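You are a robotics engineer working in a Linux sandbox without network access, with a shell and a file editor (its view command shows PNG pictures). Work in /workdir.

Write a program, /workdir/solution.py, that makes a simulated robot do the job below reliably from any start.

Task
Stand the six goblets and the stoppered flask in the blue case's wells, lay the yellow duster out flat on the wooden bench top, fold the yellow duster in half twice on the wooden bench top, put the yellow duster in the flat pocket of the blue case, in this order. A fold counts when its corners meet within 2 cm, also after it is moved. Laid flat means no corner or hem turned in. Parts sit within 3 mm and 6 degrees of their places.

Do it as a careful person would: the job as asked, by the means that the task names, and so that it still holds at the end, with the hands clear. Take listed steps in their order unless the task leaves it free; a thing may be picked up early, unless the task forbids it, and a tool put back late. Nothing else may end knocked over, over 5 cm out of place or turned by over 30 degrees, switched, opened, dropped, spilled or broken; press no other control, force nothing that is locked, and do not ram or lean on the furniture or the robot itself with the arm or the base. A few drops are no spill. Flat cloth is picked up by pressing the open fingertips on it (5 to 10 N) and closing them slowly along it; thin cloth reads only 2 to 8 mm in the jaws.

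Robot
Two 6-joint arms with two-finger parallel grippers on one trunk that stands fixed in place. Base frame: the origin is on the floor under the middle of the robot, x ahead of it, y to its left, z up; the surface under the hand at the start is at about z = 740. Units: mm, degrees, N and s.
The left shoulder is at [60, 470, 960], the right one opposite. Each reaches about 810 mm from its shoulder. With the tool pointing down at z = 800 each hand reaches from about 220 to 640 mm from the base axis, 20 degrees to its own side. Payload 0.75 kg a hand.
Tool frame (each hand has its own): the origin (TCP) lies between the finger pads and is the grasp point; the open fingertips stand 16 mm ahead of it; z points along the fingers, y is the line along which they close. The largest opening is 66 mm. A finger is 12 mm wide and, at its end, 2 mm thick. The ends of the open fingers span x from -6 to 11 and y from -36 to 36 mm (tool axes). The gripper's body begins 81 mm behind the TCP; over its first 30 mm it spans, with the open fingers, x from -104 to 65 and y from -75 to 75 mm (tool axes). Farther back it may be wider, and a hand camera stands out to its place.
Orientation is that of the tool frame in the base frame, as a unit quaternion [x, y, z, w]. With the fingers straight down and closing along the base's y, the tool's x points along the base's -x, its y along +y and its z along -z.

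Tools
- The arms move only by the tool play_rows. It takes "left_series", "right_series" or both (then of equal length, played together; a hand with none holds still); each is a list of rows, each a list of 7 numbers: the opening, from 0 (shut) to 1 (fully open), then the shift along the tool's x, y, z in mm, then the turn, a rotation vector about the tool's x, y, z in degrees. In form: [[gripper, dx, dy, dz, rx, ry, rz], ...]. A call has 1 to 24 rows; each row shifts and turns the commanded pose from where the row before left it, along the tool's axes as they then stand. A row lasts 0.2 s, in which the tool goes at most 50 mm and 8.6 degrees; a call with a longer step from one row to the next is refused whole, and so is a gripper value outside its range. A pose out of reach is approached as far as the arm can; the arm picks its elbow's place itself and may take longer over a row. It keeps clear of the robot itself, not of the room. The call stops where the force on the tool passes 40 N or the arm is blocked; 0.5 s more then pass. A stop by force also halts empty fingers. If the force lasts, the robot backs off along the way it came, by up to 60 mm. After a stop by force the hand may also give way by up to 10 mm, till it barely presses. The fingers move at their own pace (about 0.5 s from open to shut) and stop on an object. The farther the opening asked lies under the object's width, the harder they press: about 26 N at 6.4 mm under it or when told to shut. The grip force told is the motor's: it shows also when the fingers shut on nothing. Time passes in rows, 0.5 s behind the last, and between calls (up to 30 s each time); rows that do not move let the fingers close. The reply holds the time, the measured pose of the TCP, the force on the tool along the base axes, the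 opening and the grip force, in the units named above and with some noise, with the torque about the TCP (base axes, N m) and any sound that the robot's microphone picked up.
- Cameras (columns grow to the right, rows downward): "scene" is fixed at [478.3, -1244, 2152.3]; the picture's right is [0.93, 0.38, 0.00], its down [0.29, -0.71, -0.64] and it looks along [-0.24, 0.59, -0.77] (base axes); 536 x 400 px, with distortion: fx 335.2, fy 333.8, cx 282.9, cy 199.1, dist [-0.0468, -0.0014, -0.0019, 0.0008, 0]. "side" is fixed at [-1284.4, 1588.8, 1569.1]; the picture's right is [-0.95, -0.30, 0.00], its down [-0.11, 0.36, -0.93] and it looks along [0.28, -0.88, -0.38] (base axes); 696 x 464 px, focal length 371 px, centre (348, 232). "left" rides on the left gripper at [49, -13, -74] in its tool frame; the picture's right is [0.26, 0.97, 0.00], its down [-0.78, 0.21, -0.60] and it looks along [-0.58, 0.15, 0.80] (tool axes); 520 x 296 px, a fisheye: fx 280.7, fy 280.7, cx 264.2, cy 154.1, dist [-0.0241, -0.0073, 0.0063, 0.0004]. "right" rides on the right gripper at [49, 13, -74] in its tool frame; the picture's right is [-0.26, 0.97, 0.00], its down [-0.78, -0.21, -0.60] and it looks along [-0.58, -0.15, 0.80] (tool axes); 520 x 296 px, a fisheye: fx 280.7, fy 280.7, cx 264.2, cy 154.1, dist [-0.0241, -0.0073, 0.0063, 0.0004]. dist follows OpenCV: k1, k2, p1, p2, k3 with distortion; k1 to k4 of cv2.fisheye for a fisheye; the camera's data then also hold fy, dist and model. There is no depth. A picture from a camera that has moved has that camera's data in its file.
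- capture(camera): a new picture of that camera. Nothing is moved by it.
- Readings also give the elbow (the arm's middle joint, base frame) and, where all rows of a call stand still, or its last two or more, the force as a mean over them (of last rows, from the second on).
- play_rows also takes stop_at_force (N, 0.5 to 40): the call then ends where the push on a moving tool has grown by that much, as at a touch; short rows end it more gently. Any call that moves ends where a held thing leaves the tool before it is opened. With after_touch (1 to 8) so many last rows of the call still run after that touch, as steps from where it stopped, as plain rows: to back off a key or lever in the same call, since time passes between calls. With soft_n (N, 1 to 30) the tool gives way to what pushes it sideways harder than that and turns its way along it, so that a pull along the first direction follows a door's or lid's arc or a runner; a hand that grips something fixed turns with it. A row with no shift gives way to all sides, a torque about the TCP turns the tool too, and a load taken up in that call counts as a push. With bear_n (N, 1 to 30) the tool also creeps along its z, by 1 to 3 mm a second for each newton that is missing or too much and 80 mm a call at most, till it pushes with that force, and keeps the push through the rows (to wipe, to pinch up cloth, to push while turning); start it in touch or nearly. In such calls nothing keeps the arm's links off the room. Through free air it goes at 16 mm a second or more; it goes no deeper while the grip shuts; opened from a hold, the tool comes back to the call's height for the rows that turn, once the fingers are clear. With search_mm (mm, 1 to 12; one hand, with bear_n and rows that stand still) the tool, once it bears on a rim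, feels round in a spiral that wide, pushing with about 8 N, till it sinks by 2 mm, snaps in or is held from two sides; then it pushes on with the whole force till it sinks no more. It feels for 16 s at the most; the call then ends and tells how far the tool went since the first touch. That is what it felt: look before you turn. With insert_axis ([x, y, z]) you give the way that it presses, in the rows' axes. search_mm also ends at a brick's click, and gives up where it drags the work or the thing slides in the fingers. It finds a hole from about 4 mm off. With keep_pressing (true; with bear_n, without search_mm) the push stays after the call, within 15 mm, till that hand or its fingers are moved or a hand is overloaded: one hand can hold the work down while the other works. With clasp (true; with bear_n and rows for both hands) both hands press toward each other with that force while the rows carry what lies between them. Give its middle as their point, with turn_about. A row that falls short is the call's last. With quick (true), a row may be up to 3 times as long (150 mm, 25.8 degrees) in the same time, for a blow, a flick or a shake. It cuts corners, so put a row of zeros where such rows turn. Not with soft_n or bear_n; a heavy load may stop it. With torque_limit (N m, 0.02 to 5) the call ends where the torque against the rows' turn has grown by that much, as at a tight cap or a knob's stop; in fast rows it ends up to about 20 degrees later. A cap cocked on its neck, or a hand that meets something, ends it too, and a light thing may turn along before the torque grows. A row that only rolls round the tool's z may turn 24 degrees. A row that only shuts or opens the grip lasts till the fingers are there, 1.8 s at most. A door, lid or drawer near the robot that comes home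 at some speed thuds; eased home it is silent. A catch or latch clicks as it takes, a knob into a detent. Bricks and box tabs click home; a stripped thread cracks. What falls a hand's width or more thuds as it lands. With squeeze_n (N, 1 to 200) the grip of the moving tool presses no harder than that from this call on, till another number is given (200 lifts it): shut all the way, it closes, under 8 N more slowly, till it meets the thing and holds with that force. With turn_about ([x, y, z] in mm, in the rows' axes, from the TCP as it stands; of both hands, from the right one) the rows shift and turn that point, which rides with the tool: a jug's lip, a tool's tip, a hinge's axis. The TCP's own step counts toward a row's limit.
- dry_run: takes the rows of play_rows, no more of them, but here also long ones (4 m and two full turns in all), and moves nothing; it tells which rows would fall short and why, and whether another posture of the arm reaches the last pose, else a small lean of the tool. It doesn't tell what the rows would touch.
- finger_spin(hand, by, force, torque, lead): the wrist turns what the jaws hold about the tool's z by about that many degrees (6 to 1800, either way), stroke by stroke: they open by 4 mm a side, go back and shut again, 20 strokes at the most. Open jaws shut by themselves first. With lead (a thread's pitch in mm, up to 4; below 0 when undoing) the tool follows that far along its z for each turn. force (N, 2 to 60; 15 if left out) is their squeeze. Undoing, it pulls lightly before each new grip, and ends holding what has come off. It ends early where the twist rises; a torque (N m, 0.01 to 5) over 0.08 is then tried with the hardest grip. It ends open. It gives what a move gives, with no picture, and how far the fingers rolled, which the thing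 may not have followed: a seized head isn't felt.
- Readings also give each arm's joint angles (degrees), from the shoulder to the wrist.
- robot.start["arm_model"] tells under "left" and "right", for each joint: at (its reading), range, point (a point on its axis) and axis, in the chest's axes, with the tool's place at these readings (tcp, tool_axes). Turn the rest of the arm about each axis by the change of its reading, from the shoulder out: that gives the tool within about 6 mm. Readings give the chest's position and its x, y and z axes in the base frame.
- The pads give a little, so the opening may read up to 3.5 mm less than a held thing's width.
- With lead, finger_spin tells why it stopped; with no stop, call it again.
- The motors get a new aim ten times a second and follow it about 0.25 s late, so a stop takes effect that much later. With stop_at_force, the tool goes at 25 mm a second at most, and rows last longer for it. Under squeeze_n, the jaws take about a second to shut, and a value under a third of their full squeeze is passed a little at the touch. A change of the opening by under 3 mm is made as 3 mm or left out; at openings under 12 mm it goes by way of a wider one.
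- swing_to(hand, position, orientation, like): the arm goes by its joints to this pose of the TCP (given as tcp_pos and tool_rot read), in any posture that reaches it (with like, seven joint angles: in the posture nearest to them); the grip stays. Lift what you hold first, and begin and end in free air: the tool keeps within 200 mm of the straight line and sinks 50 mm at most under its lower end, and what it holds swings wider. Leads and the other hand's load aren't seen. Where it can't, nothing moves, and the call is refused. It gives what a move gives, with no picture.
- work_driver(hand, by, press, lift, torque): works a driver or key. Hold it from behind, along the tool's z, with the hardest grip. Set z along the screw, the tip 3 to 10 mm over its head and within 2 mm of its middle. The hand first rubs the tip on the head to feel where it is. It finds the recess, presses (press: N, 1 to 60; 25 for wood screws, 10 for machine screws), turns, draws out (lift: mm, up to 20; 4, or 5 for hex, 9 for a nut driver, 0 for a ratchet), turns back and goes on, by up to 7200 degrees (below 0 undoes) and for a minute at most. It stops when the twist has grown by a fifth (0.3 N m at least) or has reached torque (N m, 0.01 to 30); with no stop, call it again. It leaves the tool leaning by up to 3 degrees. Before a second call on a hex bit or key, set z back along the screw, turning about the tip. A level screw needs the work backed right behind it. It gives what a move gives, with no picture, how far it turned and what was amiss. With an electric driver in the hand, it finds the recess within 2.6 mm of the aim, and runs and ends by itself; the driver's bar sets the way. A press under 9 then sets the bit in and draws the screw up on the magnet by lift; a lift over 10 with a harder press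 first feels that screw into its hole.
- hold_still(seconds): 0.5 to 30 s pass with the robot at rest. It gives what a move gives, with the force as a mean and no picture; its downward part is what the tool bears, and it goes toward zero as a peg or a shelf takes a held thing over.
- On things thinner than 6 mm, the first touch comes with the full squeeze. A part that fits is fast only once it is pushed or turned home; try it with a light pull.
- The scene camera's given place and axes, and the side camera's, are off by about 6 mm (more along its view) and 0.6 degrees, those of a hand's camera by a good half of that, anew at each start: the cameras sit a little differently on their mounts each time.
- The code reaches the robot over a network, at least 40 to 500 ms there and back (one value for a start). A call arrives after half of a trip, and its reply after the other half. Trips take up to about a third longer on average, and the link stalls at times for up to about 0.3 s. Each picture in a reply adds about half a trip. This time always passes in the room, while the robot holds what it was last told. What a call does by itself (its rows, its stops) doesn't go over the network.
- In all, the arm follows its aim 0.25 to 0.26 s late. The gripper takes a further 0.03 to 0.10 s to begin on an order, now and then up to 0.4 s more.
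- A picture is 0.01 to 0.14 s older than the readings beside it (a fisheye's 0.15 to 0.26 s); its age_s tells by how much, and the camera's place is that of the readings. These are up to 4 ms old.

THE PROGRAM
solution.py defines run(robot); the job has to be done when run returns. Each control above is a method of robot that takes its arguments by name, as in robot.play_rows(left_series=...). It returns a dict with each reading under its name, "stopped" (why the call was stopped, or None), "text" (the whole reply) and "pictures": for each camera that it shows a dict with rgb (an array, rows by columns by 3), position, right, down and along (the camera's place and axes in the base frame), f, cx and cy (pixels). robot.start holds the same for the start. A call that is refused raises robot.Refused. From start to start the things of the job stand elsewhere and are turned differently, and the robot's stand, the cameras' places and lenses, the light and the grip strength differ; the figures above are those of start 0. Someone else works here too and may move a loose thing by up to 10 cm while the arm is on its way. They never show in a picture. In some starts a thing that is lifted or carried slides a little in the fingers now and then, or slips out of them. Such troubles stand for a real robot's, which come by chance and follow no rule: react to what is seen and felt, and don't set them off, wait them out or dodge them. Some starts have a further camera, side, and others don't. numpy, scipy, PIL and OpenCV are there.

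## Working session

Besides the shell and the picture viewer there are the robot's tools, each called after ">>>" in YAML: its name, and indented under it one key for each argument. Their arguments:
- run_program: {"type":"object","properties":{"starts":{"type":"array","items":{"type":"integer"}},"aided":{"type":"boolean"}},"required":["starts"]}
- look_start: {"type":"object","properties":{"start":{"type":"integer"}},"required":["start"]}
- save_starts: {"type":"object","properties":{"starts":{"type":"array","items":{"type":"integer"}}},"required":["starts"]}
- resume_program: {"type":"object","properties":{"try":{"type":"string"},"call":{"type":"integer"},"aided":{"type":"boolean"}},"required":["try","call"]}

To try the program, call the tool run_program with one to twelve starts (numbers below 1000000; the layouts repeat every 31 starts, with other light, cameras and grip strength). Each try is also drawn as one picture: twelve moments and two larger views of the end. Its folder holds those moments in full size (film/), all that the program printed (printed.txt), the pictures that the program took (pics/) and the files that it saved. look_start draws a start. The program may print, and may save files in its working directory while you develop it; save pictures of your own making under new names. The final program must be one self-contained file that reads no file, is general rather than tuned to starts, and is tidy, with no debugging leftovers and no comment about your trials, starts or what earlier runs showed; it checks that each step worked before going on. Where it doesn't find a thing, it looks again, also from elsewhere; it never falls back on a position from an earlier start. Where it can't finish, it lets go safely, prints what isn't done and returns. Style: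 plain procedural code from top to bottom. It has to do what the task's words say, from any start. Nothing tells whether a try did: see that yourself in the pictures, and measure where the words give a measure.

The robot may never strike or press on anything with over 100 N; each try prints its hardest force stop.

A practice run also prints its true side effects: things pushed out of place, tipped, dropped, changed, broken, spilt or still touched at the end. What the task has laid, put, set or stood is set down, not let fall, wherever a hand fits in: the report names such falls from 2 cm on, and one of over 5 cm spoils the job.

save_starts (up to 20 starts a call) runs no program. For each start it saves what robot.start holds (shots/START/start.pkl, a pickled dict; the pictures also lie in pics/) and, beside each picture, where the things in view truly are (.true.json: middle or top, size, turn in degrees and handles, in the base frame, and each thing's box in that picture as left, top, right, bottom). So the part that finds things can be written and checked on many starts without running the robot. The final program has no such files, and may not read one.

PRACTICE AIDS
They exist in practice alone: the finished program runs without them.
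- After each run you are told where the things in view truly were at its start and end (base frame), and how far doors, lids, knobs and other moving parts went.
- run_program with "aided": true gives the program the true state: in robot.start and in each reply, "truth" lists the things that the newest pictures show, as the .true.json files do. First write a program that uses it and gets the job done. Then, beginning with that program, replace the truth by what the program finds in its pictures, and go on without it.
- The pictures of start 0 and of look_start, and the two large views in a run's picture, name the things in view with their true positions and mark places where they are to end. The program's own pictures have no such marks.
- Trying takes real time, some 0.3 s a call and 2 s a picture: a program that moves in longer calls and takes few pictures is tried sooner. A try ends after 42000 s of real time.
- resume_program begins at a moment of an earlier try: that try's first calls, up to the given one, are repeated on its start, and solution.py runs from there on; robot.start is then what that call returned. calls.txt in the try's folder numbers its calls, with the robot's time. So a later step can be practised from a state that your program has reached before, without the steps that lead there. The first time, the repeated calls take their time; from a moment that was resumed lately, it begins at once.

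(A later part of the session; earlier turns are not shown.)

>>> resume_program:
  try: "080_start14"
  call: 349
  aided: true

```text
start 14: the program ran to its end; ended at 888 s after 26 calls; force stops 0; side effects: none; picture: runs/081_start14/film.png
truly, at the start (base frame, mm): small goblet middle [320.0, -225.0, 782.0], turned -90.0 degrees; small goblet middle [308.0, -347.0, 782.0], turned -51.0 degrees; small goblet middle [453.0, -279.0, 782.0], turned -154.0 degrees; small goblet middle [379.0, -278.0, 782.0], turned 48.0 degrees; small goblet middle [460.0, -225.0, 782.0], turned -90.0 degrees; small goblet middle [492.0, -338.0, 782.0], turned 10.0 degrees; engraved flask middle [555.0, -225.0, 805.0], turned -90.0 degrees; flask stopper middle [620.0, -396.0, 751.0], turned -135.0 degrees; yellow duster middle [581.0, 344.0, 757.0], its own corners [[504.0, 335.0, 741.0], [515.0, 412.0, 741.0], [668.0, 326.0, 741.0], [557.0, 255.0, 741.0]], 27% lying open; wooden bench top top [630.0, 60.0, 740.0], turned 90.0 degrees; flat pocket of the blue case top [384.0, -67.0, 756.0], turned 90.0 degrees; goblet set board middle [445.0, -160.0, 753.0], turned -90.0 degrees; blue presentation case middle [445.0, -67.0, 767.0], turned -90.0 degrees
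truly, at the end (base frame, mm): small goblet middle [320.0, -225.0, 782.0], turned -90.0 degrees; small goblet middle [308.0, -347.0, 782.0], turned -51.0 degrees; small goblet middle [453.0, -279.0, 782.0], turned -154.0 degrees; small goblet middle [379.0, -278.0, 782.0], turned 48.0 degrees; small goblet middle [460.0, -225.0, 782.0], turned -90.0 degrees; small goblet middle [492.0, -338.0, 782.0], turned 10.0 degrees; engraved flask middle [555.0, -225.0, 805.0], turned -90.0 degrees; flask stopper middle [620.0, -396.0, 751.0], turned -135.0 degrees; yellow duster middle [368.0, 519.0, 751.0], its own corners [[292.0, 441.0, 741.0], [440.0, 489.0, 741.0], [442.0, 482.0, 746.0], [373.0, 421.0, 741.0]], 35% lying open; wooden bench top top [630.0, 60.0, 740.0], turned 90.0 degrees; flat pocket of the blue case top [384.0, -67.0, 756.0], turned 90.0 degrees; goblet set board middle [445.0, -160.0, 753.0], turned -90.0 degrees
not lie as it should")
<run_path>.Trouble: the duster does not lie as it should
```

```bash
cd /workdir && cat runs/081_start14/printed.txt | cut -c1-260 | tail -40; cat src/f_fold.py
```

```text
not lie as it should")
<run_path>.Trouble: the duster does not lie as it should



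# ---------------------------------------------------------------- folding

# As LAYING, for cloth that hangs doubled.
HALF_LAYING = np.array([(0, 138), (24, 114), (60, 86), (104, 48), (130, 18), (144, 8)])
GAIN = 5.0                       # the half that comes to lie on top reaches so much farther there
CREEP = {"left": 0.0, "right": 1.5}      # of the fingertips, forward, as they press


def resurvey(points, share):
    """Map the duster again; it has to cover about this share of its full size."""
    shape = survey(points)
    if shape is None or not 0.86 * share < shape["area"] / DUSTER ** 2 < 1.17 * share:
        raise Trouble("the duster does not lie as it should")
    return shape


def lengthwise(frame):
    """The heading of the frame's near and far sides."""
    return heading(frame[3] + frame[2] - frame[0] - frame[1])


def middle_pinch(hand, spot, inward):
    """A pinch just inside a side hem, with its pleat across that hem; None if out of reach."""
    poses = (pinch_pose(hand, spot + inset * inward, heading(inward) + off)
             for off, inset in product((0, -5, 5, -10, 10), (14, 22, 30, 9)))
    return next((T for T in poses if T is not None), None)


def hems_beside(hand, inward):
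    """How far the near and the far hem lie from a hand's fingertips, by its own camera; nan where it cannot tell."""
    view, reaches = snap(hand), []
    view["tag"] = "hems"; view["dots"] = []  #DEV
    score, (r, g, _) = yellowness_on_bench(view), np.moveaxis(cv2.blur(view["image"], (3, 3)), -1, 0)
    score[(r < 85) | (score < 1) & (r < 1.1 * g)] = np.nan       # neither cloth nor wood
    ahead, aside = np.meshgrid(np.arange(-6, 150, 3.0), np.arange(50, 190.0), indexing="ij")
    for side in (-1, 1):
        outward = toward(heading(inward) + 90 * side * SIDE[hand])
        grid = np.r_[tip_of(hand)[:2], BENCH + 1] + ahead[..., None] * np.r_[inward, 0] + aside[..., None] * outward
        seen = sample(score, project(view, grid), np.nan)
        edge = (seen[:, :-6] > 1) & (seen[:, 3:-3] < 1) & (seen[:, 6:] < 1) & (grid[:, :-6, 0] > BENCH_EDGE)
        along, off = ahead[edge.any(1), 0], (aside[:, :-6] * edge).max(1)[edge.any(1)] + 0.5
        view["dots"] += list(np.r_[tip_of(hand)[:2], BENCH + 1] + along[:, None] * np.r_[inward, 0] + off[:, None] * outward)  #DEV
        near = np.abs(off - np.percentile((aside * (seen > 1)).max(1), 90)) < 12
        if np.sum(near) < 8:
            reaches.append(np.nan)
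            continue
        slope = np.polyfit(along[near], off[near], 1)[0] * min(np.ptp(along[near]) / 120, 1) ** 2
        reaches.append(np.median((off - slope * along)[near]))
        dev_print("  hem", side, np.sum(near), "from", along[near].min(), "to", along[near].max(), "slope", round(np.degrees(slope), 1), "at", round(reaches[-1], 1))  #DEV
    dev_hems(hand, inward, reaches)  #DEV
    return np.array(reaches)


def aim_at_middle(hand, T, inward, size):
    """Look from just above the pinch T, and shift it till the cloth reaches equally far on both its sides."""
    go(hand, raised(hand, T, 150), grip=FULL)
    go(hand, raised(hand, T, 85), rest=2)
    near, far = hems_beside(hand, inward)
    forward, tip = toward(heading(inward) + 90 * SIDE[hand])[:2], carry(T, FINGERTIP)[:2]
    halves = [half for half in (far - size / 2, size / 2 - near) if not np.isnan(half)]
    shift = np.mean(halves) + (tip_of(hand)[:2] - tip) @ forward - CREEP[hand] if halves else 0.0
    dev_print("aim", hand, "shift", round(shift, 1), "extra", 2 * CREEP[hand], "size", round(size), round(near + far, 1))  #DEV
    poses = (pinch_pose(hand, tip + np.clip(shift, -16, 16) * forward, stance(T)[3] + off) for off in (0, -5, -10))
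    return next((P for P in poses if P is not None), None)


def folding_place(yaw):
    """Where the flat duster's middle is to lie for the right hand to reach the middle of its right hem."""
    y = board_side() + 56
    for x in range(395, 295, -5):
        if pinch_pose("right", (x + 18, y), yaw) is not None:
            return np.array([x, y]) + 122 * toward(yaw)[:2]
    raise Trouble("the right hand cannot reach the bench beside the case")


def take_middles(shape):
    """Slide the flat duster to where both hands reach it, and pinch the middles of its side hems.

    Returns how far its far hem lies to the left of its near one."""
    yaw = 86
    goal = folding_place(yaw)
    for _ in range(8):
        frame = frame_of(shape)
        frame = np.roll(frame, -int(np.argmin([abs(wrapped(heading(frame[k - 1] - frame[k]) - yaw)) for k in range(4)])), 0)
        whole = frame[[0, 3], 0].min() > BENCH_EDGE - 5
        size, ahead = sides_of(frame)[[0, 2]].mean() if whole else DUSTER - 3, unit(frame[1] + frame[2] - frame[0] - frame[3])
        leftward = unit(frame[2] - frame[1] + whole * (frame[3] - frame[0]))
        skew, poses = 0.6 * DUSTER * ahead @ leftward, {}
        for hand, corner in (("right", frame[1]), ("left", frame[2])):
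            poses[hand] = middle_pinch(hand, corner - size / 2 * ahead, -SIDE[hand] * leftward)
        dev_print("frame", frame.round().tolist(), "goal", goal.round(), "skew", round(skew, 1)); dev_report("")  #DEV
        for hand in ("right", "left"):
            if all(T is not None for T in poses.values()):
                poses[hand] = aim_at_middle(hand, poses[hand], -SIDE[hand] * leftward, size)
        if all(T is not None for T in poses.values()):
            press_on("right", poses["right"])        # so that the other pinch does not shift the cloth under it
            if not (pinch("left", poses["left"]) and gather("right", poses["right"])):
                raise Trouble("a pinch missed")
            dev_now("pinched")  #DEV
            return skew
        slide(shape, goal - frame.mean(0), yaw - lengthwise(frame))
        shape = resurvey(box_round(goal, 330), 0.95)
    raise Trouble("the flat duster could not be slid within both hands' reach")


def check_halves(skew, slack):
    """Lift the pinched duster like a tent and see whether its corners would meet; if not, set it down again.

    Returns how far to the left the upper half would come to lie."""
    start = {hand: tool(hand) for hand in ARM}
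    forward = np.array([max(335 - min(tip_of(hand)[0] for hand in ARM), 0), 0, 0])
    lead({hand: [raised(hand, shifted(T, forward), height) for height in (20, 40)] for hand, T in start.items()}, speed=12, rest=3)
    dev_now("tent")  #DEV
    leftward = unit((tip_of("left") - tip_of("right"))[:2])
    excess = {hand: np.diff(hems_beside(hand, -SIDE[hand] * leftward))[0] + GAIN for hand in ARM}
    skew += 0.55 * np.nan_to_num(excess["right"] - excess["left"])
    dev_print("TENT excess", {h: round(e, 1) for h, e in excess.items()}, "along", round(skew, 1))  #DEV
    if any(np.hypot(more, skew - np.clip(skew, 0, 8)) > 14 + slack for more in excess.values()):
        ahead = np.array([leftward[1], -leftward[0], 0])
        lead({hand: [shifted(T, forward + 4 * UP - 38 * ahead)] for hand, T in start.items()}, speed=12)
        middle = (tip_of("left") + tip_of("right"))[:2] / 2
        let_go(list(ARM))
        park("right")
        drag(middle + 85 * ahead[:2], 130 * ahead[:2], across=True)
        raise Trouble("its halves came out unequal")
    return skew


def first_fold(shape, slack):
    """Lift the duster by its middle line till both halves hang together, and lay them down."""
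    skew = check_halves(take_middles(shape), slack)
    lead({hand: [raised(hand, tool(hand), 110)] for hand in ARM}, speed=14)
    span, drift = length(tip_of("left") - tip_of("right")), np.clip(4 * skew, 0, 32)
    sweep([(436, 170, drift)], span - 5)
    span = stretch() - 10
    dev_print("skew", round(skew, 1), "drift", round(drift)); dev_now("hanging"); dev_mark("fold1up")  #DEV
    # Drawn down a little sideways, the upper half comes to lie that way on the lower one.
    sweep([(436 - ahead, height, drift * (1 - ahead / HALF_LAYING[-1, 0])) for ahead, height in HALF_LAYING], span, speed=14)
    let_go(list(ARM))
    park("right")
    strip = resurvey(box_round((360, board_side() + 180), 300), 0.5)
    dev_folded("FOLD1", strip); dev_mark("fold1")  #DEV
    if np.any(sides_of(frame_of(strip)) > np.tile([DUSTER / 2 + 6, DUSTER + 14], 2) + slack):
        raise Trouble("the corners do not meet after the first fold")
    return strip


def bench_end():
    """How far to the left the bench reaches: there the colour of its wood ends."""
    for y in (520, 620, 420) if "bench end" not in WORLD else ():
        go("left", overhead(box_round((420, y), 300), 90), grip=FULL, rest=2)
        view = snap("left")
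        r, _, b = np.moveaxis(view["image"] + 8, -1, 0)
        warmth = np.where(ARM["left"]["fingers"] | grown(yellowness(view) > 0.6, 3), np.nan, np.log(r / b))
        warmth = sample(warmth.astype(np.float32), project(view, level_grid(280, 520, y - 150, y + 250, BENCH, 1.0)), np.nan)
        steps = np.ma.masked_invalid(cv2.blur(warmth[:, :-8] - warmth[:, 8:], (5, 1)))
        step = np.where(steps.count(0) > 60, np.ma.median(steps, 0).filled(0), 0)
        dev_print("bench end", y - 146 + step.argmax(), step.max(), view["T"][:3, 3].round(), "board says", carry(WORLD["board"], [-45, 727, 0])[1])  #DEV
        if step.max() > 0.1 and steps.count(0)[max(step.argmax() - 6, 0):step.argmax() + 7].min() > 60:
            WORLD["bench end"] = y - 146.0 + step.argmax()
            break
    if "bench end" not in WORLD:
        raise Trouble("the bench's left end was not found")
    return WORLD["bench end"]


def sloping(spot, height, lean, yaw=0.0):
    """The left hand's pose with its fingers leaning to the left (or right) and closing in that plane."""
    R = turn(2, yaw) @ turn(0, lean) @ aimed(0)
    return pose(np.array([spot[0], spot[1], BENCH + height]) - R @ FINGERTIP, R)


def from_outside(spot, height, yaw=0.0):
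    """The left hand's pose for reaching in over the bench's end, as level as the arm can hold it."""
    poses = [sloping(spot, height, -lean, yaw) for lean in range(56, 30, -4)]
    return next((T for T in poses if reachable("left", shifted(T, (0, 45, 0)))), poses[-1])


def felt_end():
    """Where the left fingertips meet the bench's end; the camera may see it some millimetres off."""
    if "felt end" not in WORLD:
        T = from_outside((390, bench_end() + 16), -14)
        go("left", shifted(T, (0, 20, 90)), grip=0)
        move("left", T, speed=20)
        play({"left": still_rows("left", 14)}, bear_n=2, insert_axis=(-T[1, :3]).tolist())
        WORLD["felt end"] = np.clip(tip_of("left")[1] - 1, bench_end() - 12, bench_end() + 12)
        dev_print("felt", tip_of("left").round(1), "seen", bench_end(), ARM["left"]["force"])  #DEV
        trace("left", line(tool("left"), T) + line(T, shifted(T, (0, 20, 90))))
    return WORLD["felt end"]


def slide_to_end(shape, share, size, overhang):
    """Draw the folded duster, `size` long, along the bench till its left side sticks out over the bench's end."""
    for _ in range(8):
        frame = frame_of(shape)
        along = toward(lengthwise(frame))[:2]
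        if frame[:, 1].max() > bench_end():      # what droops looks shorter than it is
            frame[2:] += (size - (frame[2:].mean(0) - frame[:2].mean(0)) @ along) * along
        end = frame[2:].mean(0)
        shift, swivel = np.array([np.clip(end[0], 345, 395), bench_end() + overhang]) - end, 90 - lengthwise(frame)
        dev_print("to end", shift.round(), round(swivel), "size", round(size))  #DEV
        if -5 < shift[1] < 5 and abs(swivel) < 5 and abs(shift[0]) < 15:
            return frame
        if shift[1] > 150:
            shift = shift * min(1, 170 / length(shift), (shift[1] - 40) / shift[1])
        arm = -58 * along if shift[1] > 0 else -(size - 40) * along
        drag(end + arm, shift + turn(2, swivel)[:2, :2] @ arm - arm, swivel, across=True)
        shape = resurvey(frame + shift, share)
    raise Trouble("the folded duster could not be slid to the bench's end")


def clamp_end(shape, share, inset):
    """Slide the folded duster to the bench's end, and clamp what sticks out `inset` from its far corner.

    The lower finger comes up under the cloth, which may droop, and stays there while the jaws shut."""
    size = min(sides_of(frame_of(shape))[[1, 3]].mean(), DUSTER if share > 0.3 else DUSTER / 2 + 8)
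    end = felt_end()
    for overhang in (23, 18, 27, 21):
        frame = slide_to_end(shape, share, size, overhang)
        dev_folded("at end", shape, frame); WORLD["frame"] = frame; dev_mark("atend%d" % round(1 / share))  #DEV
        yaw, outward = lengthwise(frame) - 90, toward(lengthwise(frame))
        spot = frame[2] + inset * unit(frame[3] - frame[2])
        T = from_outside(spot + (end + 2 - spot[1]) * outward[:2], 1, yaw)
        widths, upper = np.linspace(FULL, 0, 8), T[:3, 1] * np.sign(T[2, 1])
        closing = [shifted(T, width / 2 * upper) for width in widths]
        low = shifted(closing[0], 1.5 * outward + (12 - FULL * upper[2]) * UP)
        before = shifted(low, 55 * outward + 12 * UP)
        go("left", shifted(before, 110 * UP), grip=FULL)
        trace("left", line(tool("left"), before) + line(before, low, 14) + line(low, closing[0], 12), rest=1)
        trace("left", closing, grips=widths, rest=3)
        dev_print("clamp tip", tip_of("left").round(1), ARM["left"]["width"], ARM["left"]["force"], stance(T).round()); dev_now("clamped")  #DEV
        if holds_cloth("left") and ARM["left"]["width"] < 2.5 + 1.4 / share:       # thicker cloth is bunched
            return frame, stance(T)[4]
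        unclamp()
        drag(frame[:2].mean(0) + 40 * outward[:2], -60 * outward[:2], across=True)
        shape = resurvey(frame - 60 * outward[:2], share)
    raise Trouble("the clamp at the bench's end missed")


def unclamp():
    set_grip("left", 16)
    T = tool("left")
    trace("left", line(T, shifted(T, -45 * T[:3, 2]), 9))
    lead({"left": [raised("left", tool("left"), 60)]})


def checked_square(square, slack):
    """Layers that do not lie on one another make a side of the twice folded duster too long or too short."""
    if np.abs(sides_of(frame_of(square)) - DUSTER / 2 - 1).max() > 11 + slack:
        raise Trouble("the corners do not meet after the second fold")
    return square


def second_fold(strip, slack):
    """Lift the strip by its middle till both halves hang together, and lay them down toward the bench's end."""
    frame, y = frame_of(strip), bench_end() - 190
    across = toward(lengthwise(frame) - 90)[:2]
    T = pinch_pose("left", frame.mean(0), heading(across))
    T = None if T is None else aim_at_middle("left", T, across, DUSTER)
    if T is None or not pinch("left", T):
        raise Trouble("the pinch in the strip's middle missed")
    lead({"left": [raised("left", T, height) for height in (30, 50)]}, speed=12, rest=3)
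    dev_now("tent2")  #DEV
    ends = hems_beside("left", across)
    lead({"left": [raised("left", T, 170)]}, speed=14)
    lead({"left": [sloping((385, y), 170, 0)]}, speed=20, rest=4)
    dev_now("hanging2"); snap("left"); dev_mark("fold2up")  #DEV
    lead({"left": [sloping((385, y + ahead), height, 0) for ahead, height in HALF_LAYING]}, speed=14)
    dev_now("laid2")  #DEV
    let_go(["left"])
    square = resurvey(box_round((385, y + 70), 190), 0.25)
    dev_folded("FOLD2", square); dev_mark("fold2")  #DEV
    return checked_square(square, slack)
```

View /workdir/runs/081_start14/film.png

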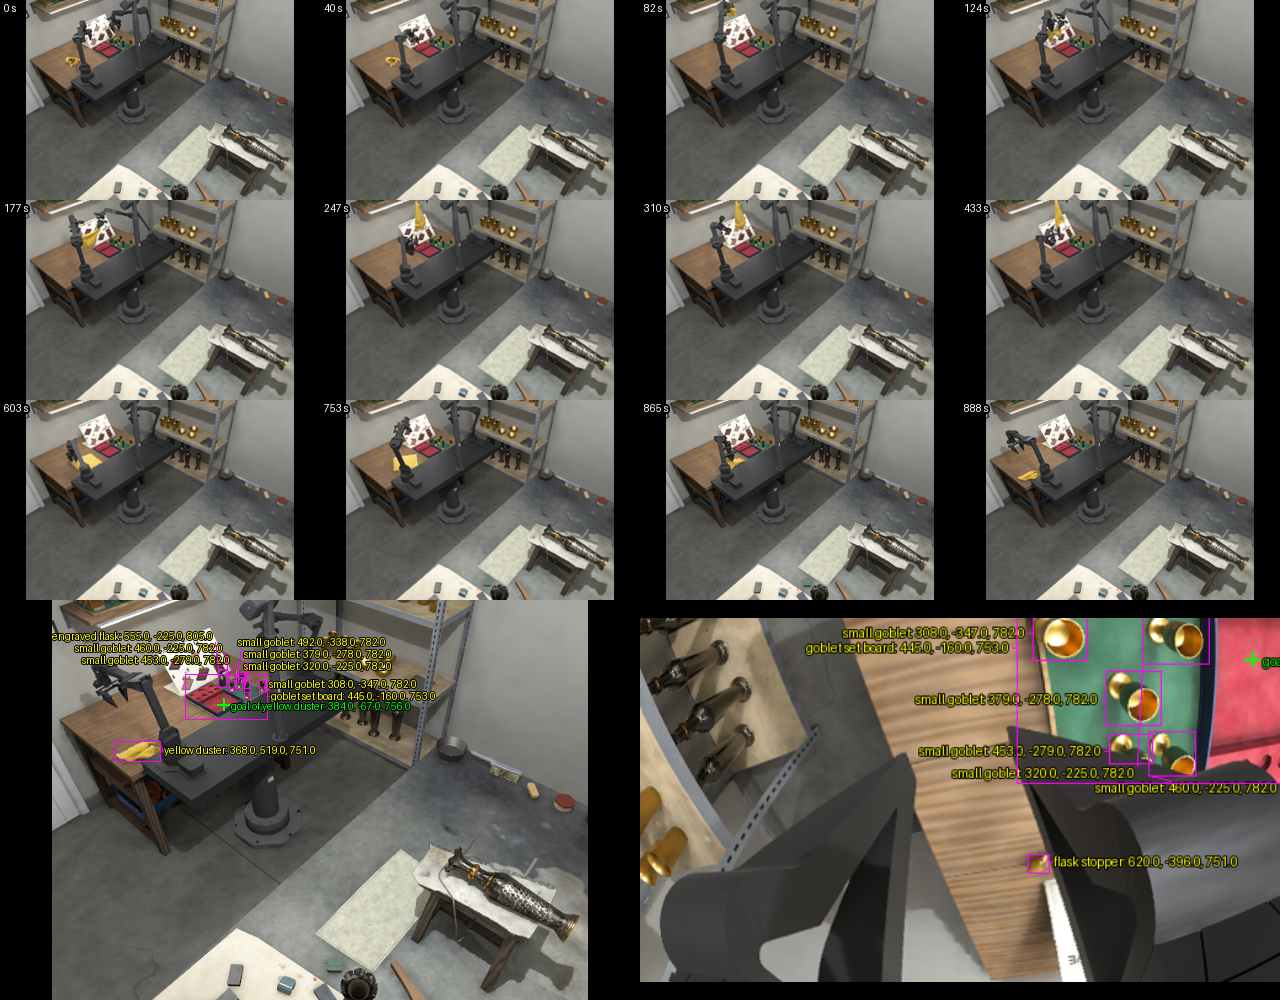

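```bash
cd /workdir && ls runs/081_start14 runs/081_start14/pics | tail -40; cat dg.sh d.sh; ./d.sh 081 | cut -c1-250 | tail -30
```

```text
runs/081_start14:
calls.txt
film
film.png
log.pkl
log.txt
mark_fold2up.pkl
pics
printed.txt
solution.py

runs/081_start14/pics:
405_left.json
405_left.png
408_left.json
408_left.png
416_scene.json
416_scene.png
417_left.json
417_left.png
420_scene.json
420_scene.png
421_left.json
421_left.png
424_scene.json
424_scene.png
428_left.json
428_left.png
#!/bin/bash
# dg.sh RUN : digest
for r in /workdir/runs/$1*; do echo "== ${r##*/}"; grep -h "SET DONE\|SPREAD\|MISHAP\|FLAT\|TENT\|FOLD\|PACKED\|STOPPED\|NOT CLEAR\|real time\|File\|trouble\|over the edge" $r/log.txt | sed 's/\.0\b//g; s/, /,/g; s/np.float64//g; s/corners \[\[.*\]\] //; s/ {}//; s/area [0-9]* //' | cut -c1-150; done
#!/bin/bash
# d.sh RUN [extra grep -v pattern] : compact log
for r in /workdir/runs/$1*; do echo $r; grep -v "map view\| then \|case [0-9]\|  hem \|MARK\|lack \|stretch\|^\[[0-9 s]*\]  open${2:+\\|$2}" $r/log.txt | sed 's/\.0\b//g; s/, /,/g; s/ miss .*//; s/ {}//; s/np.float64//g; s/array//g; s/  */ /g; s/ down \[.*//; s/,74[12]\]/]/g' | cut -c1-165; done
/workdir/runs/081_start14
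[958 836s] FOLD1 area 39123 sides [137,291,138,276] dents [0,1,13,7] open 0.50 corners [[398,365,743],[420,352],[415,81,753],[410,90,748]] APART [11,25]
[961 843s] hems left view 1 [146.5 138.4] true [-133.7 141.5] along [62. 48.] tilt 0
[961 843s] aim left shift -4.4 extra 0 size 278 284.8
[964 849s] pinch left [349. 219. 744.] yaw 0 tilt 0
[967 862s] width 1.5
[969 864s] tent2 open 0.45 top 804 corners [[398,358,743],[428,317],[439,127,745],[408,92,750]] sides [51,191,47,267,234,227]
[970 864s] hems left view 2 [135.5 136.4] true [-127.6 138.6] along [60. 48.] tilt 0
[973 873s] hanging2 open 0.15 top 919 corners [[310,409],[450,460,781],[455,443,779],[364,353,748]] sides [154,18,132,78,154,141]
[977 880s] laid2 open 0.34 top 783 corners [[309,436],[455,484],[457,477,746],[386,416]] sides [153,9,94,79,153,97]
[981 887s] File "solution.py",line 2929,in run | File "solution.py",line 3004,in main | File "solution.py",line 1980,in second_fold | File "solution.py",line 1722,in
[981 887s] real time 195
```

```bash
cd /workdir && python3 - <<'E'
import cv2,numpy as np
r='runs/081_start14/pics/'
ims=[cv2.imread(r+n) for n in ['405_left.png','408_left.png','417_left.png','421_left.png','428_left.png']]
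sc=[cv2.imread(r+n) for n in ['416_scene.png','420_scene.png','424_scene.png']]
print([i.shape for i in sc])
ims.append(np.zeros_like(ims[0]))
top=np.vstack([np.hstack(ims[i:i+2]) for i in (0,2,4)])
cv2.imwrite('v/a.png',top)
E
```

```text
[(400, 536, 3), (400, 536, 3), (400, 536, 3)]
```

View /workdir/v/a.png

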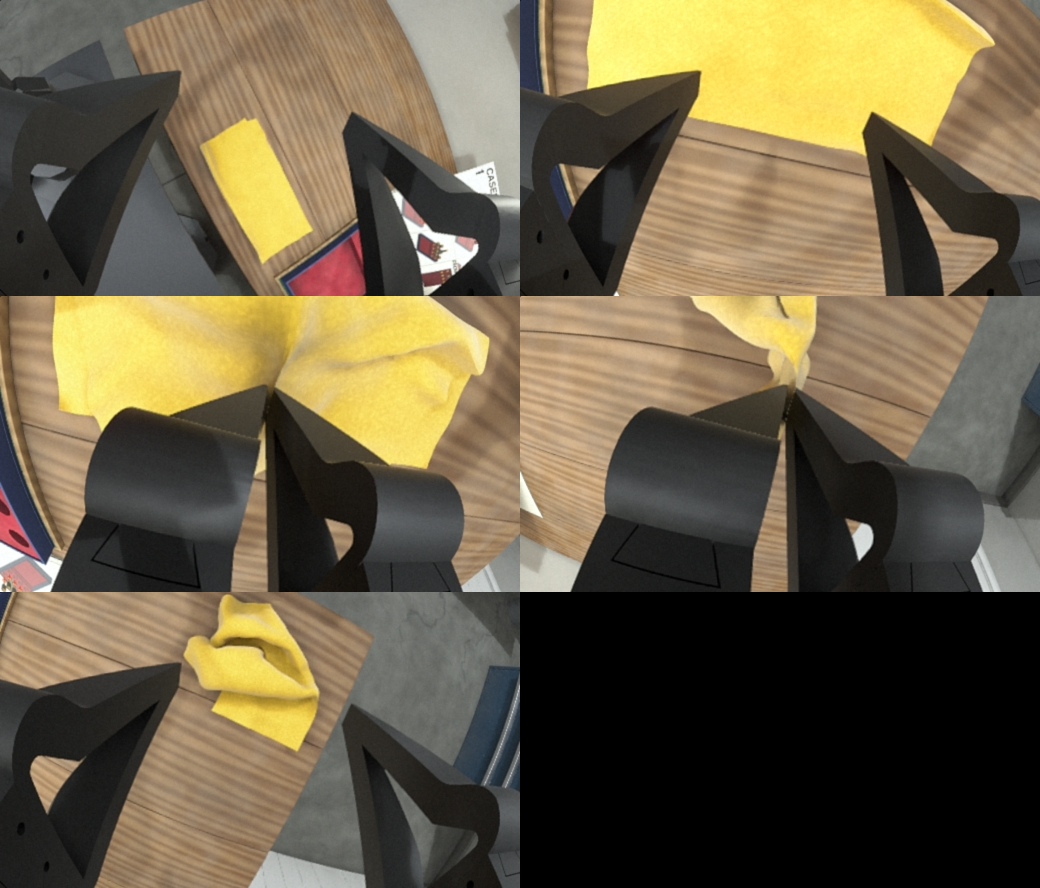

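```bash
cd /workdir && python3 v/folds.py 080 2>&1 | cut -c1-220; sed -n '/^def clamp_end/,$p' v/src_080/f_fold.py; cat v/src_080/f_pack.py
```

```text
/080_start0 skew 12.0 true 10 | 6.3 -8.5 along 3.9 drift 16 hang dz R -16 L 0 | R [6,18] L [6,15] [124,293,148,281]
/080_start0 skew 11.0 true 1 | -1.3 0.0 along 11.7 drift 36 hang dz R 1 L -33 | R [5,-2] L [-18,-16] [146,282,118,275]
      clamped from bottom corner: ('R', '[4,-2]', 'L', '[-15,-5]')
      FOLD2   from bottom corner: ['[3,-4]', '[-15,3]', '[-3,4]']
      turned  from bottom corner: ['[3,4]', '[-4,-14]', '[-6,-2]']
      PACKED  from bottom corner: ['[2,2]', '[-4,-15]', '[-5,-8]']
080_start10 skew 5.2 true 0 | 9.9 8.6 along 4.5 drift 18 hang dz R 6 L -2 | R [4,-1] L [3,-1] [139,282,144,282]
      clamped from bottom corner: ('R', '[3,-1]', 'L', '[2,-1]')
      FOLD2   from bottom corner: ['[2,0]', '[5,-9]', '[3,-9]']
      turned  from bottom corner: ['[-1,2]', '[8,6]', '[7,5]']
      PACKED  from bottom corner: ['[2,1]', '[16,-1]', '[16,0]']
080_start13 skew 6.1 true 7 | -10.1 -6.8 along 8.0 drift 32 hang dz R -13 L -14 | R [-8,6] L [1,4] [145,286,132,276]
      clamped from bottom corner: ('R', '[-8,7]', 'L', '[5,4]')
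      FOLD2   from bottom corner: ['[-8,4]', '[-2,-2]', '[-4,6]']
      turned  from bottom corner: ['[-4,-8]', '[1,-1]', '[-6,-4]']
      PACKED  from bottom corner: ['[4,-7]', '[9,-5]', '[3,-7]']
080_start14 skew 7.4 true -2 | 10.7 4.6 along 4.0 drift 16 hang dz R 8 L 1 | R [5,-9] L [22,-13] [137,290,138,276]
      clamped from bottom corner: ('R', '[4,-9]', 'L', '[21,-6]')
      FOLD2   from bottom corner: ['[1,-8]', '[3,-15]', '[-16,-18]']
080_start14 skew -2.2 true -2 | 12.4 4.4 along -6.6 drift 0 hang dz R 4 L -1 | R [4,-5] L [6,-4] [139,281,133,280]
      clamped from bottom corner: ('R', '[3,-4]', 'L', '[8,-3]')
      FOLD2   from bottom corner: ['[3,-4]', '[-4,-11]', '[-10,-13]']
      turned  from bottom corner: ['[2,1]', '[8,-6]', '[10,-12]']
      PACKED  from bottom corner: ['[4,0]', '[10,-6]', '[14,-17]']
080_start19 skew 14.8 true 4 | 3.9 -11.4 along 6.4 drift 26 hang dz R -27 L -1 | R [-15,-6] L [5,-6] [140,285,143,273]
      clamped from bottom corner: ('R', '[-15,-4]', 'L', '[6,-5]')
      FOLD2   from bottom corner: ['[-12,-5]', '[11,-6]', '[7,-8]']
      turned  from bottom corner: ['[5,-13]', '[6,11]', '[7,7]']
      PACKED  from bottom corner: ['[6,-16]', '[5,9]', '[11,3]']
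080_start22 skew 9.4 true 9 | 9.5 0.7 along 4.5 drift 18 hang dz R -15 L 3 | R [-13,-3] L [10,-5] [138,284,145,279]
      clamped from bottom corner: ('R', '[-11,0]', 'L', '[8,-1]')
      FOLD2   from bottom corner: ['[-11,0]', '[1,3]', '[-6,5]']
      turned  from bottom corner: ['[0,-11]', '[-3,2]', '[-6,-5]']
      PACKED  from bottom corner: ['[3,-13]', '[-3,3]', '[-5,-6]']
080_start24 skew 0.7 true 3 | 2.1 -6.3 along -3.9 drift 0 hang dz R -30 L -9 | R [-25,-5] L [28,-2] [148,273,132,279]
080_start24 skew 1.4 true 11 | -4.0 -7.4 along -0.4 drift 0 hang dz R -19 L -8 | R [-2,13] L [-11,16] [133,294,140,281]
      clamped from bottom corner: ('R', '[0,14]', 'L', '[-12,18]')
      FOLD2   from bottom corner: ['[2,13]', '[-5,-13]', '[10,3]']
/080_start4 skew 7.6 true 4 | 7.2 1.9 along 4.7 drift 19 hang dz R 0 L -14 | R [7,8] L [0,7] [140,290,134,270]
      clamped from bottom corner: ('R', '[8,8]', 'L', '[-1,8]')
      FOLD2   from bottom corner: ['[6,6]', '[9,7]', '[12,21]']
      turned  from bottom corner: ['[-6,6]', '[-8,10]', '[-21,11]']
      PACKED  from bottom corner: ['[2,0]', '[1,-2]', '[-13,0]']
/080_start7 skew 13.9 true 11 | 1.4 -6.9 along 9.3 drift 36 hang dz R -30 L -12 | R [-10,7] L [4,7] [129,288,135,280]
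      clamped from bottom corner: ('R', '[-8,8]', 'L', '[4,7]')
      FOLD2   from bottom corner: ['[-6,4]', '[18,-24]', '[15,-12]']
/080_start7 skew 9.4 true 4 | -4.7 1.0 along 12.5 drift 36 hang dz R 2 L -13 | R [1,1] L [-4,-1] [142,276,121,283]
      clamped from bottom corner: ('R', '[1,1]', 'L', '[-4,-2]')
      FOLD2   from bottom corner: ['[0,-1]', '[0,-9]', '[3,-6]']
      turned  from bottom corner: ['[1,-1]', '[9,0]', '[6,3]']
      PACKED  from bottom corner: ['[0,-2]', '[7,-3]', '[4,-2]']
def clamp_end(shape, share, inset):
    """Slide the folded duster to the bench's end, and clamp what sticks out `inset` from its far corner.

    The lower finger comes up under the cloth, which may droop, and stays there while the jaws shut."""
    size = min(sides_of(frame_of(shape))[[1, 3]].mean(), DUSTER if share > 0.3 else DUSTER / 2 + 8)
    end = felt_end()
    for overhang in (23, 18, 27, 21):
        frame = slide_to_end(shape, share, size, overhang)
        dev_folded("at end", shape, frame); WORLD["frame"] = frame; dev_mark("atend%d" % round(1 / share))  #DEV
        yaw, outward = lengthwise(frame) - 90, toward(lengthwise(frame))
        spot = frame[2] + inset * unit(frame[3] - frame[2])
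        T = from_outside(spot + (end + 2 - spot[1]) * outward[:2], 1, yaw)
        widths, upper = np.linspace(FULL, 0, 8), T[:3, 1] * np.sign(T[2, 1])
        closing = [shifted(T, width / 2 * upper) for width in widths]
        low = shifted(closing[0], 1.5 * outward + (12 - FULL * upper[2]) * UP)
        before = shifted(low, 55 * outward + 12 * UP)
        go("left", shifted(before, 110 * UP), grip=FULL)
        trace("left", line(tool("left"), before) + line(before, low, 14) + line(low, closing[0], 12), rest=1)
        trace("left", closing, grips=widths, rest=3)
        dev_print("clamp tip", tip_of("left").round(1), ARM["left"]["width"], ARM["left"]["force"], stance(T).round()); dev_now("clamped")  #DEV
        if holds_cloth("left") and ARM["left"]["width"] < 2.5 + 1.4 / share:       # thicker cloth is bunched
            return frame, stance(T)[4]
        unclamp()
        drag(frame[:2].mean(0) + 40 * outward[:2], -60 * outward[:2], across=True)
        shape = resurvey(frame - 60 * outward[:2], share)
    raise Trouble("the clamp at the bench's end missed")


def unclamp():
    set_grip("left", 16)
    T = tool("left")
    trace("left", line(T, shifted(T, -45 * T[:3, 2]), 9))
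    lead({"left": [raised("left", tool("left"), 60)]})


def checked_square(square, slack):
    """Layers that do not lie on one another make a side of the twice folded duster too long or too short."""
    if np.abs(sides_of(frame_of(square)) - DUSTER / 2 - 1).max() > 11 + slack:
        raise Trouble("the corners do not meet after the second fold")
    return square


def second_fold(strip, slack):
    """Clamp one end of the strip and carry it over to the other end."""
    frame, lean = clamp_end(strip, 0.5, 52)
    yaw, tip = lengthwise(frame) - 90, tip_of("left")[:2]
    way = -toward(yaw + 90)[:2]
    reach = (frame[1:3].mean(0) - tip) @ way - 3.5
    lead({"left": [sloping(tip + reach * (1 - np.cos(a)) * way, 4 + 4 * a / np.pi + 0.88 * reach * np.sin(a) ** 1.4,
                           (50 + lean) * a / np.pi - lean, yaw) for a in np.linspace(0, np.pi, 29)[1:]]}, speed=30, rest=1)
    unclamp()
    square = resurvey(box_round(frame.mean(0) + 70 * way, 190), 0.25)
    dev_folded("FOLD2", square); dev_mark("fold2")  #DEV
    return checked_square(square, slack)


# ---------------------------------------------------------------- into the pocket

# The way of the clamp beside the corners, from the pocket's middle. Its last stroke draws out a lengthwise pleat.
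INTO_POCKET = [(-16, -66, 122), (-12, -50, 102), (-5, -18, 72), (3, 15, 42), (8, 36, 18), (12, 44, 9), (37, 45, 9)]


def turn_square(square):
    """Turn the folded duster by a quarter, pressing near its corners, so that its hems face the bench's end."""
    frame = frame_of(square)
    spot = frame[1] + 58 * unit(frame.mean(0) - frame[1])
    goal = np.array([405, min(spot[1] + 170, bench_end() - 55)])
    if not drag(spot, goal - spot, 180 - lengthwise(frame), opening=44, across=True):
        raise Trouble("the folded duster is out of reach")
    square = resurvey(box_round(goal - 30, 190), 0.25)
    dev_folded("turned", square)  #DEV
    return square


def over_pocket(x, y, height):
    """The left hand's pose over a place in the pocket, leaning as far as the reach needs."""
    spot = carry(WORLD["case"], POCKET_MIDDLE + (x, y, 0))
    for lean in range(20, 80, 2):
        T = sloping(spot, POCKET - BENCH + height, -lean, heading(WORLD["case"][:3, 0]))
        if reachable("left", shifted(T, 10 * toward(bearing("left", spot)))):
            return T
    return None


def look_into_pocket():
    go("left", overhead(box_round(carry(WORLD["case"], POCKET_MIDDLE), 200), 135), grip=FULL, rest=2)
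    view = snap("left")
    refind_case(view)
    return shape_from(bench_map(view, POCKET + 4))


def carry_to_pocket(square, slack):
    """Clamp all layers of the square beside their corners, and bring it to the pocket."""
    look_into_pocket()
    clamp_end(checked_square(turn_square(square), slack + 1), 0.25, 38)
    lay_in_pocket()


def lay_in_pocket():
    """Lift the clamped square and draw it down into the pocket from the right to the left."""
    tip = tip_of("left")[:2]
    lead({"left": [sloping(tip - (0, back), height, lean) for back, height, lean in ((10, 60, -30), (50, 150, -20), (110, 210, -20))]}, speed=14)
    lead({"left": [over_pocket(-10, -55, 190)]}, speed=22, rest=5)
    lead({"left": [over_pocket(*station) for station in INTO_POCKET]}, speed=12, rest=1)
    unclamp()


def in_pocket(slack):
    """Look whether the duster lies wholly in the pocket, with its layers still on one another."""
    shape = look_into_pocket()
    dev_shape(shape, None, "glance"); dev_folded("PACKED", shape); dev_mark("packed")  #DEV
    dev_print("room", shape and np.r_[POCKET_SIZE / 2 + pocket_places(shape["outline"]).min(0), POCKET_SIZE / 2 - pocket_places(shape["outline"]).max(0)].round())  #DEV
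    return (shape is not None and shape["area"] > 0.19 * DUSTER ** 2 and sides_of(frame_of(shape)).max() < DUSTER / 2 + 17 + slack
            and np.all(np.abs(pocket_places(shape["outline"])) < POCKET_SIZE / 2 + 3))


def see_to_duster():
    """Lay the duster out, fold it twice and put it in the pocket; after a mishap, begin again."""
    WORLD["rods"] = [(carry(WORLD["case"], (x, y, POCKET)), carry(WORLD["case"], (x, y, 885 if radius > 20 else 830)), radius + 3)
                     for x, y, radius in WELLS]
    park("right")
    for attempt in range(20):
        try:
            shape = iron(find_duster())
            if shape is None:
                continue
            if not lies_flat(shape, min(2 + 0.4 * attempt, 6)):
                dev_print("SPREAD"); dev_budget()  #DEV
                spread(shape, attempt)
                continue
            dev_report("FLAT"); dev_mark("flat")  #DEV
            slack = 0.3 * attempt
            carry_to_pocket(second_fold(first_fold(shape, slack), slack), slack)
            if in_pocket(slack):
                return
        except Trouble as trouble:
            print("The duster is begun again: %s." % trouble)
            dev_print("MISHAP", trouble); dev_now("mishap")  #DEV
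            put_duster_down()
    raise Trouble("the duster has been begun too often")
```

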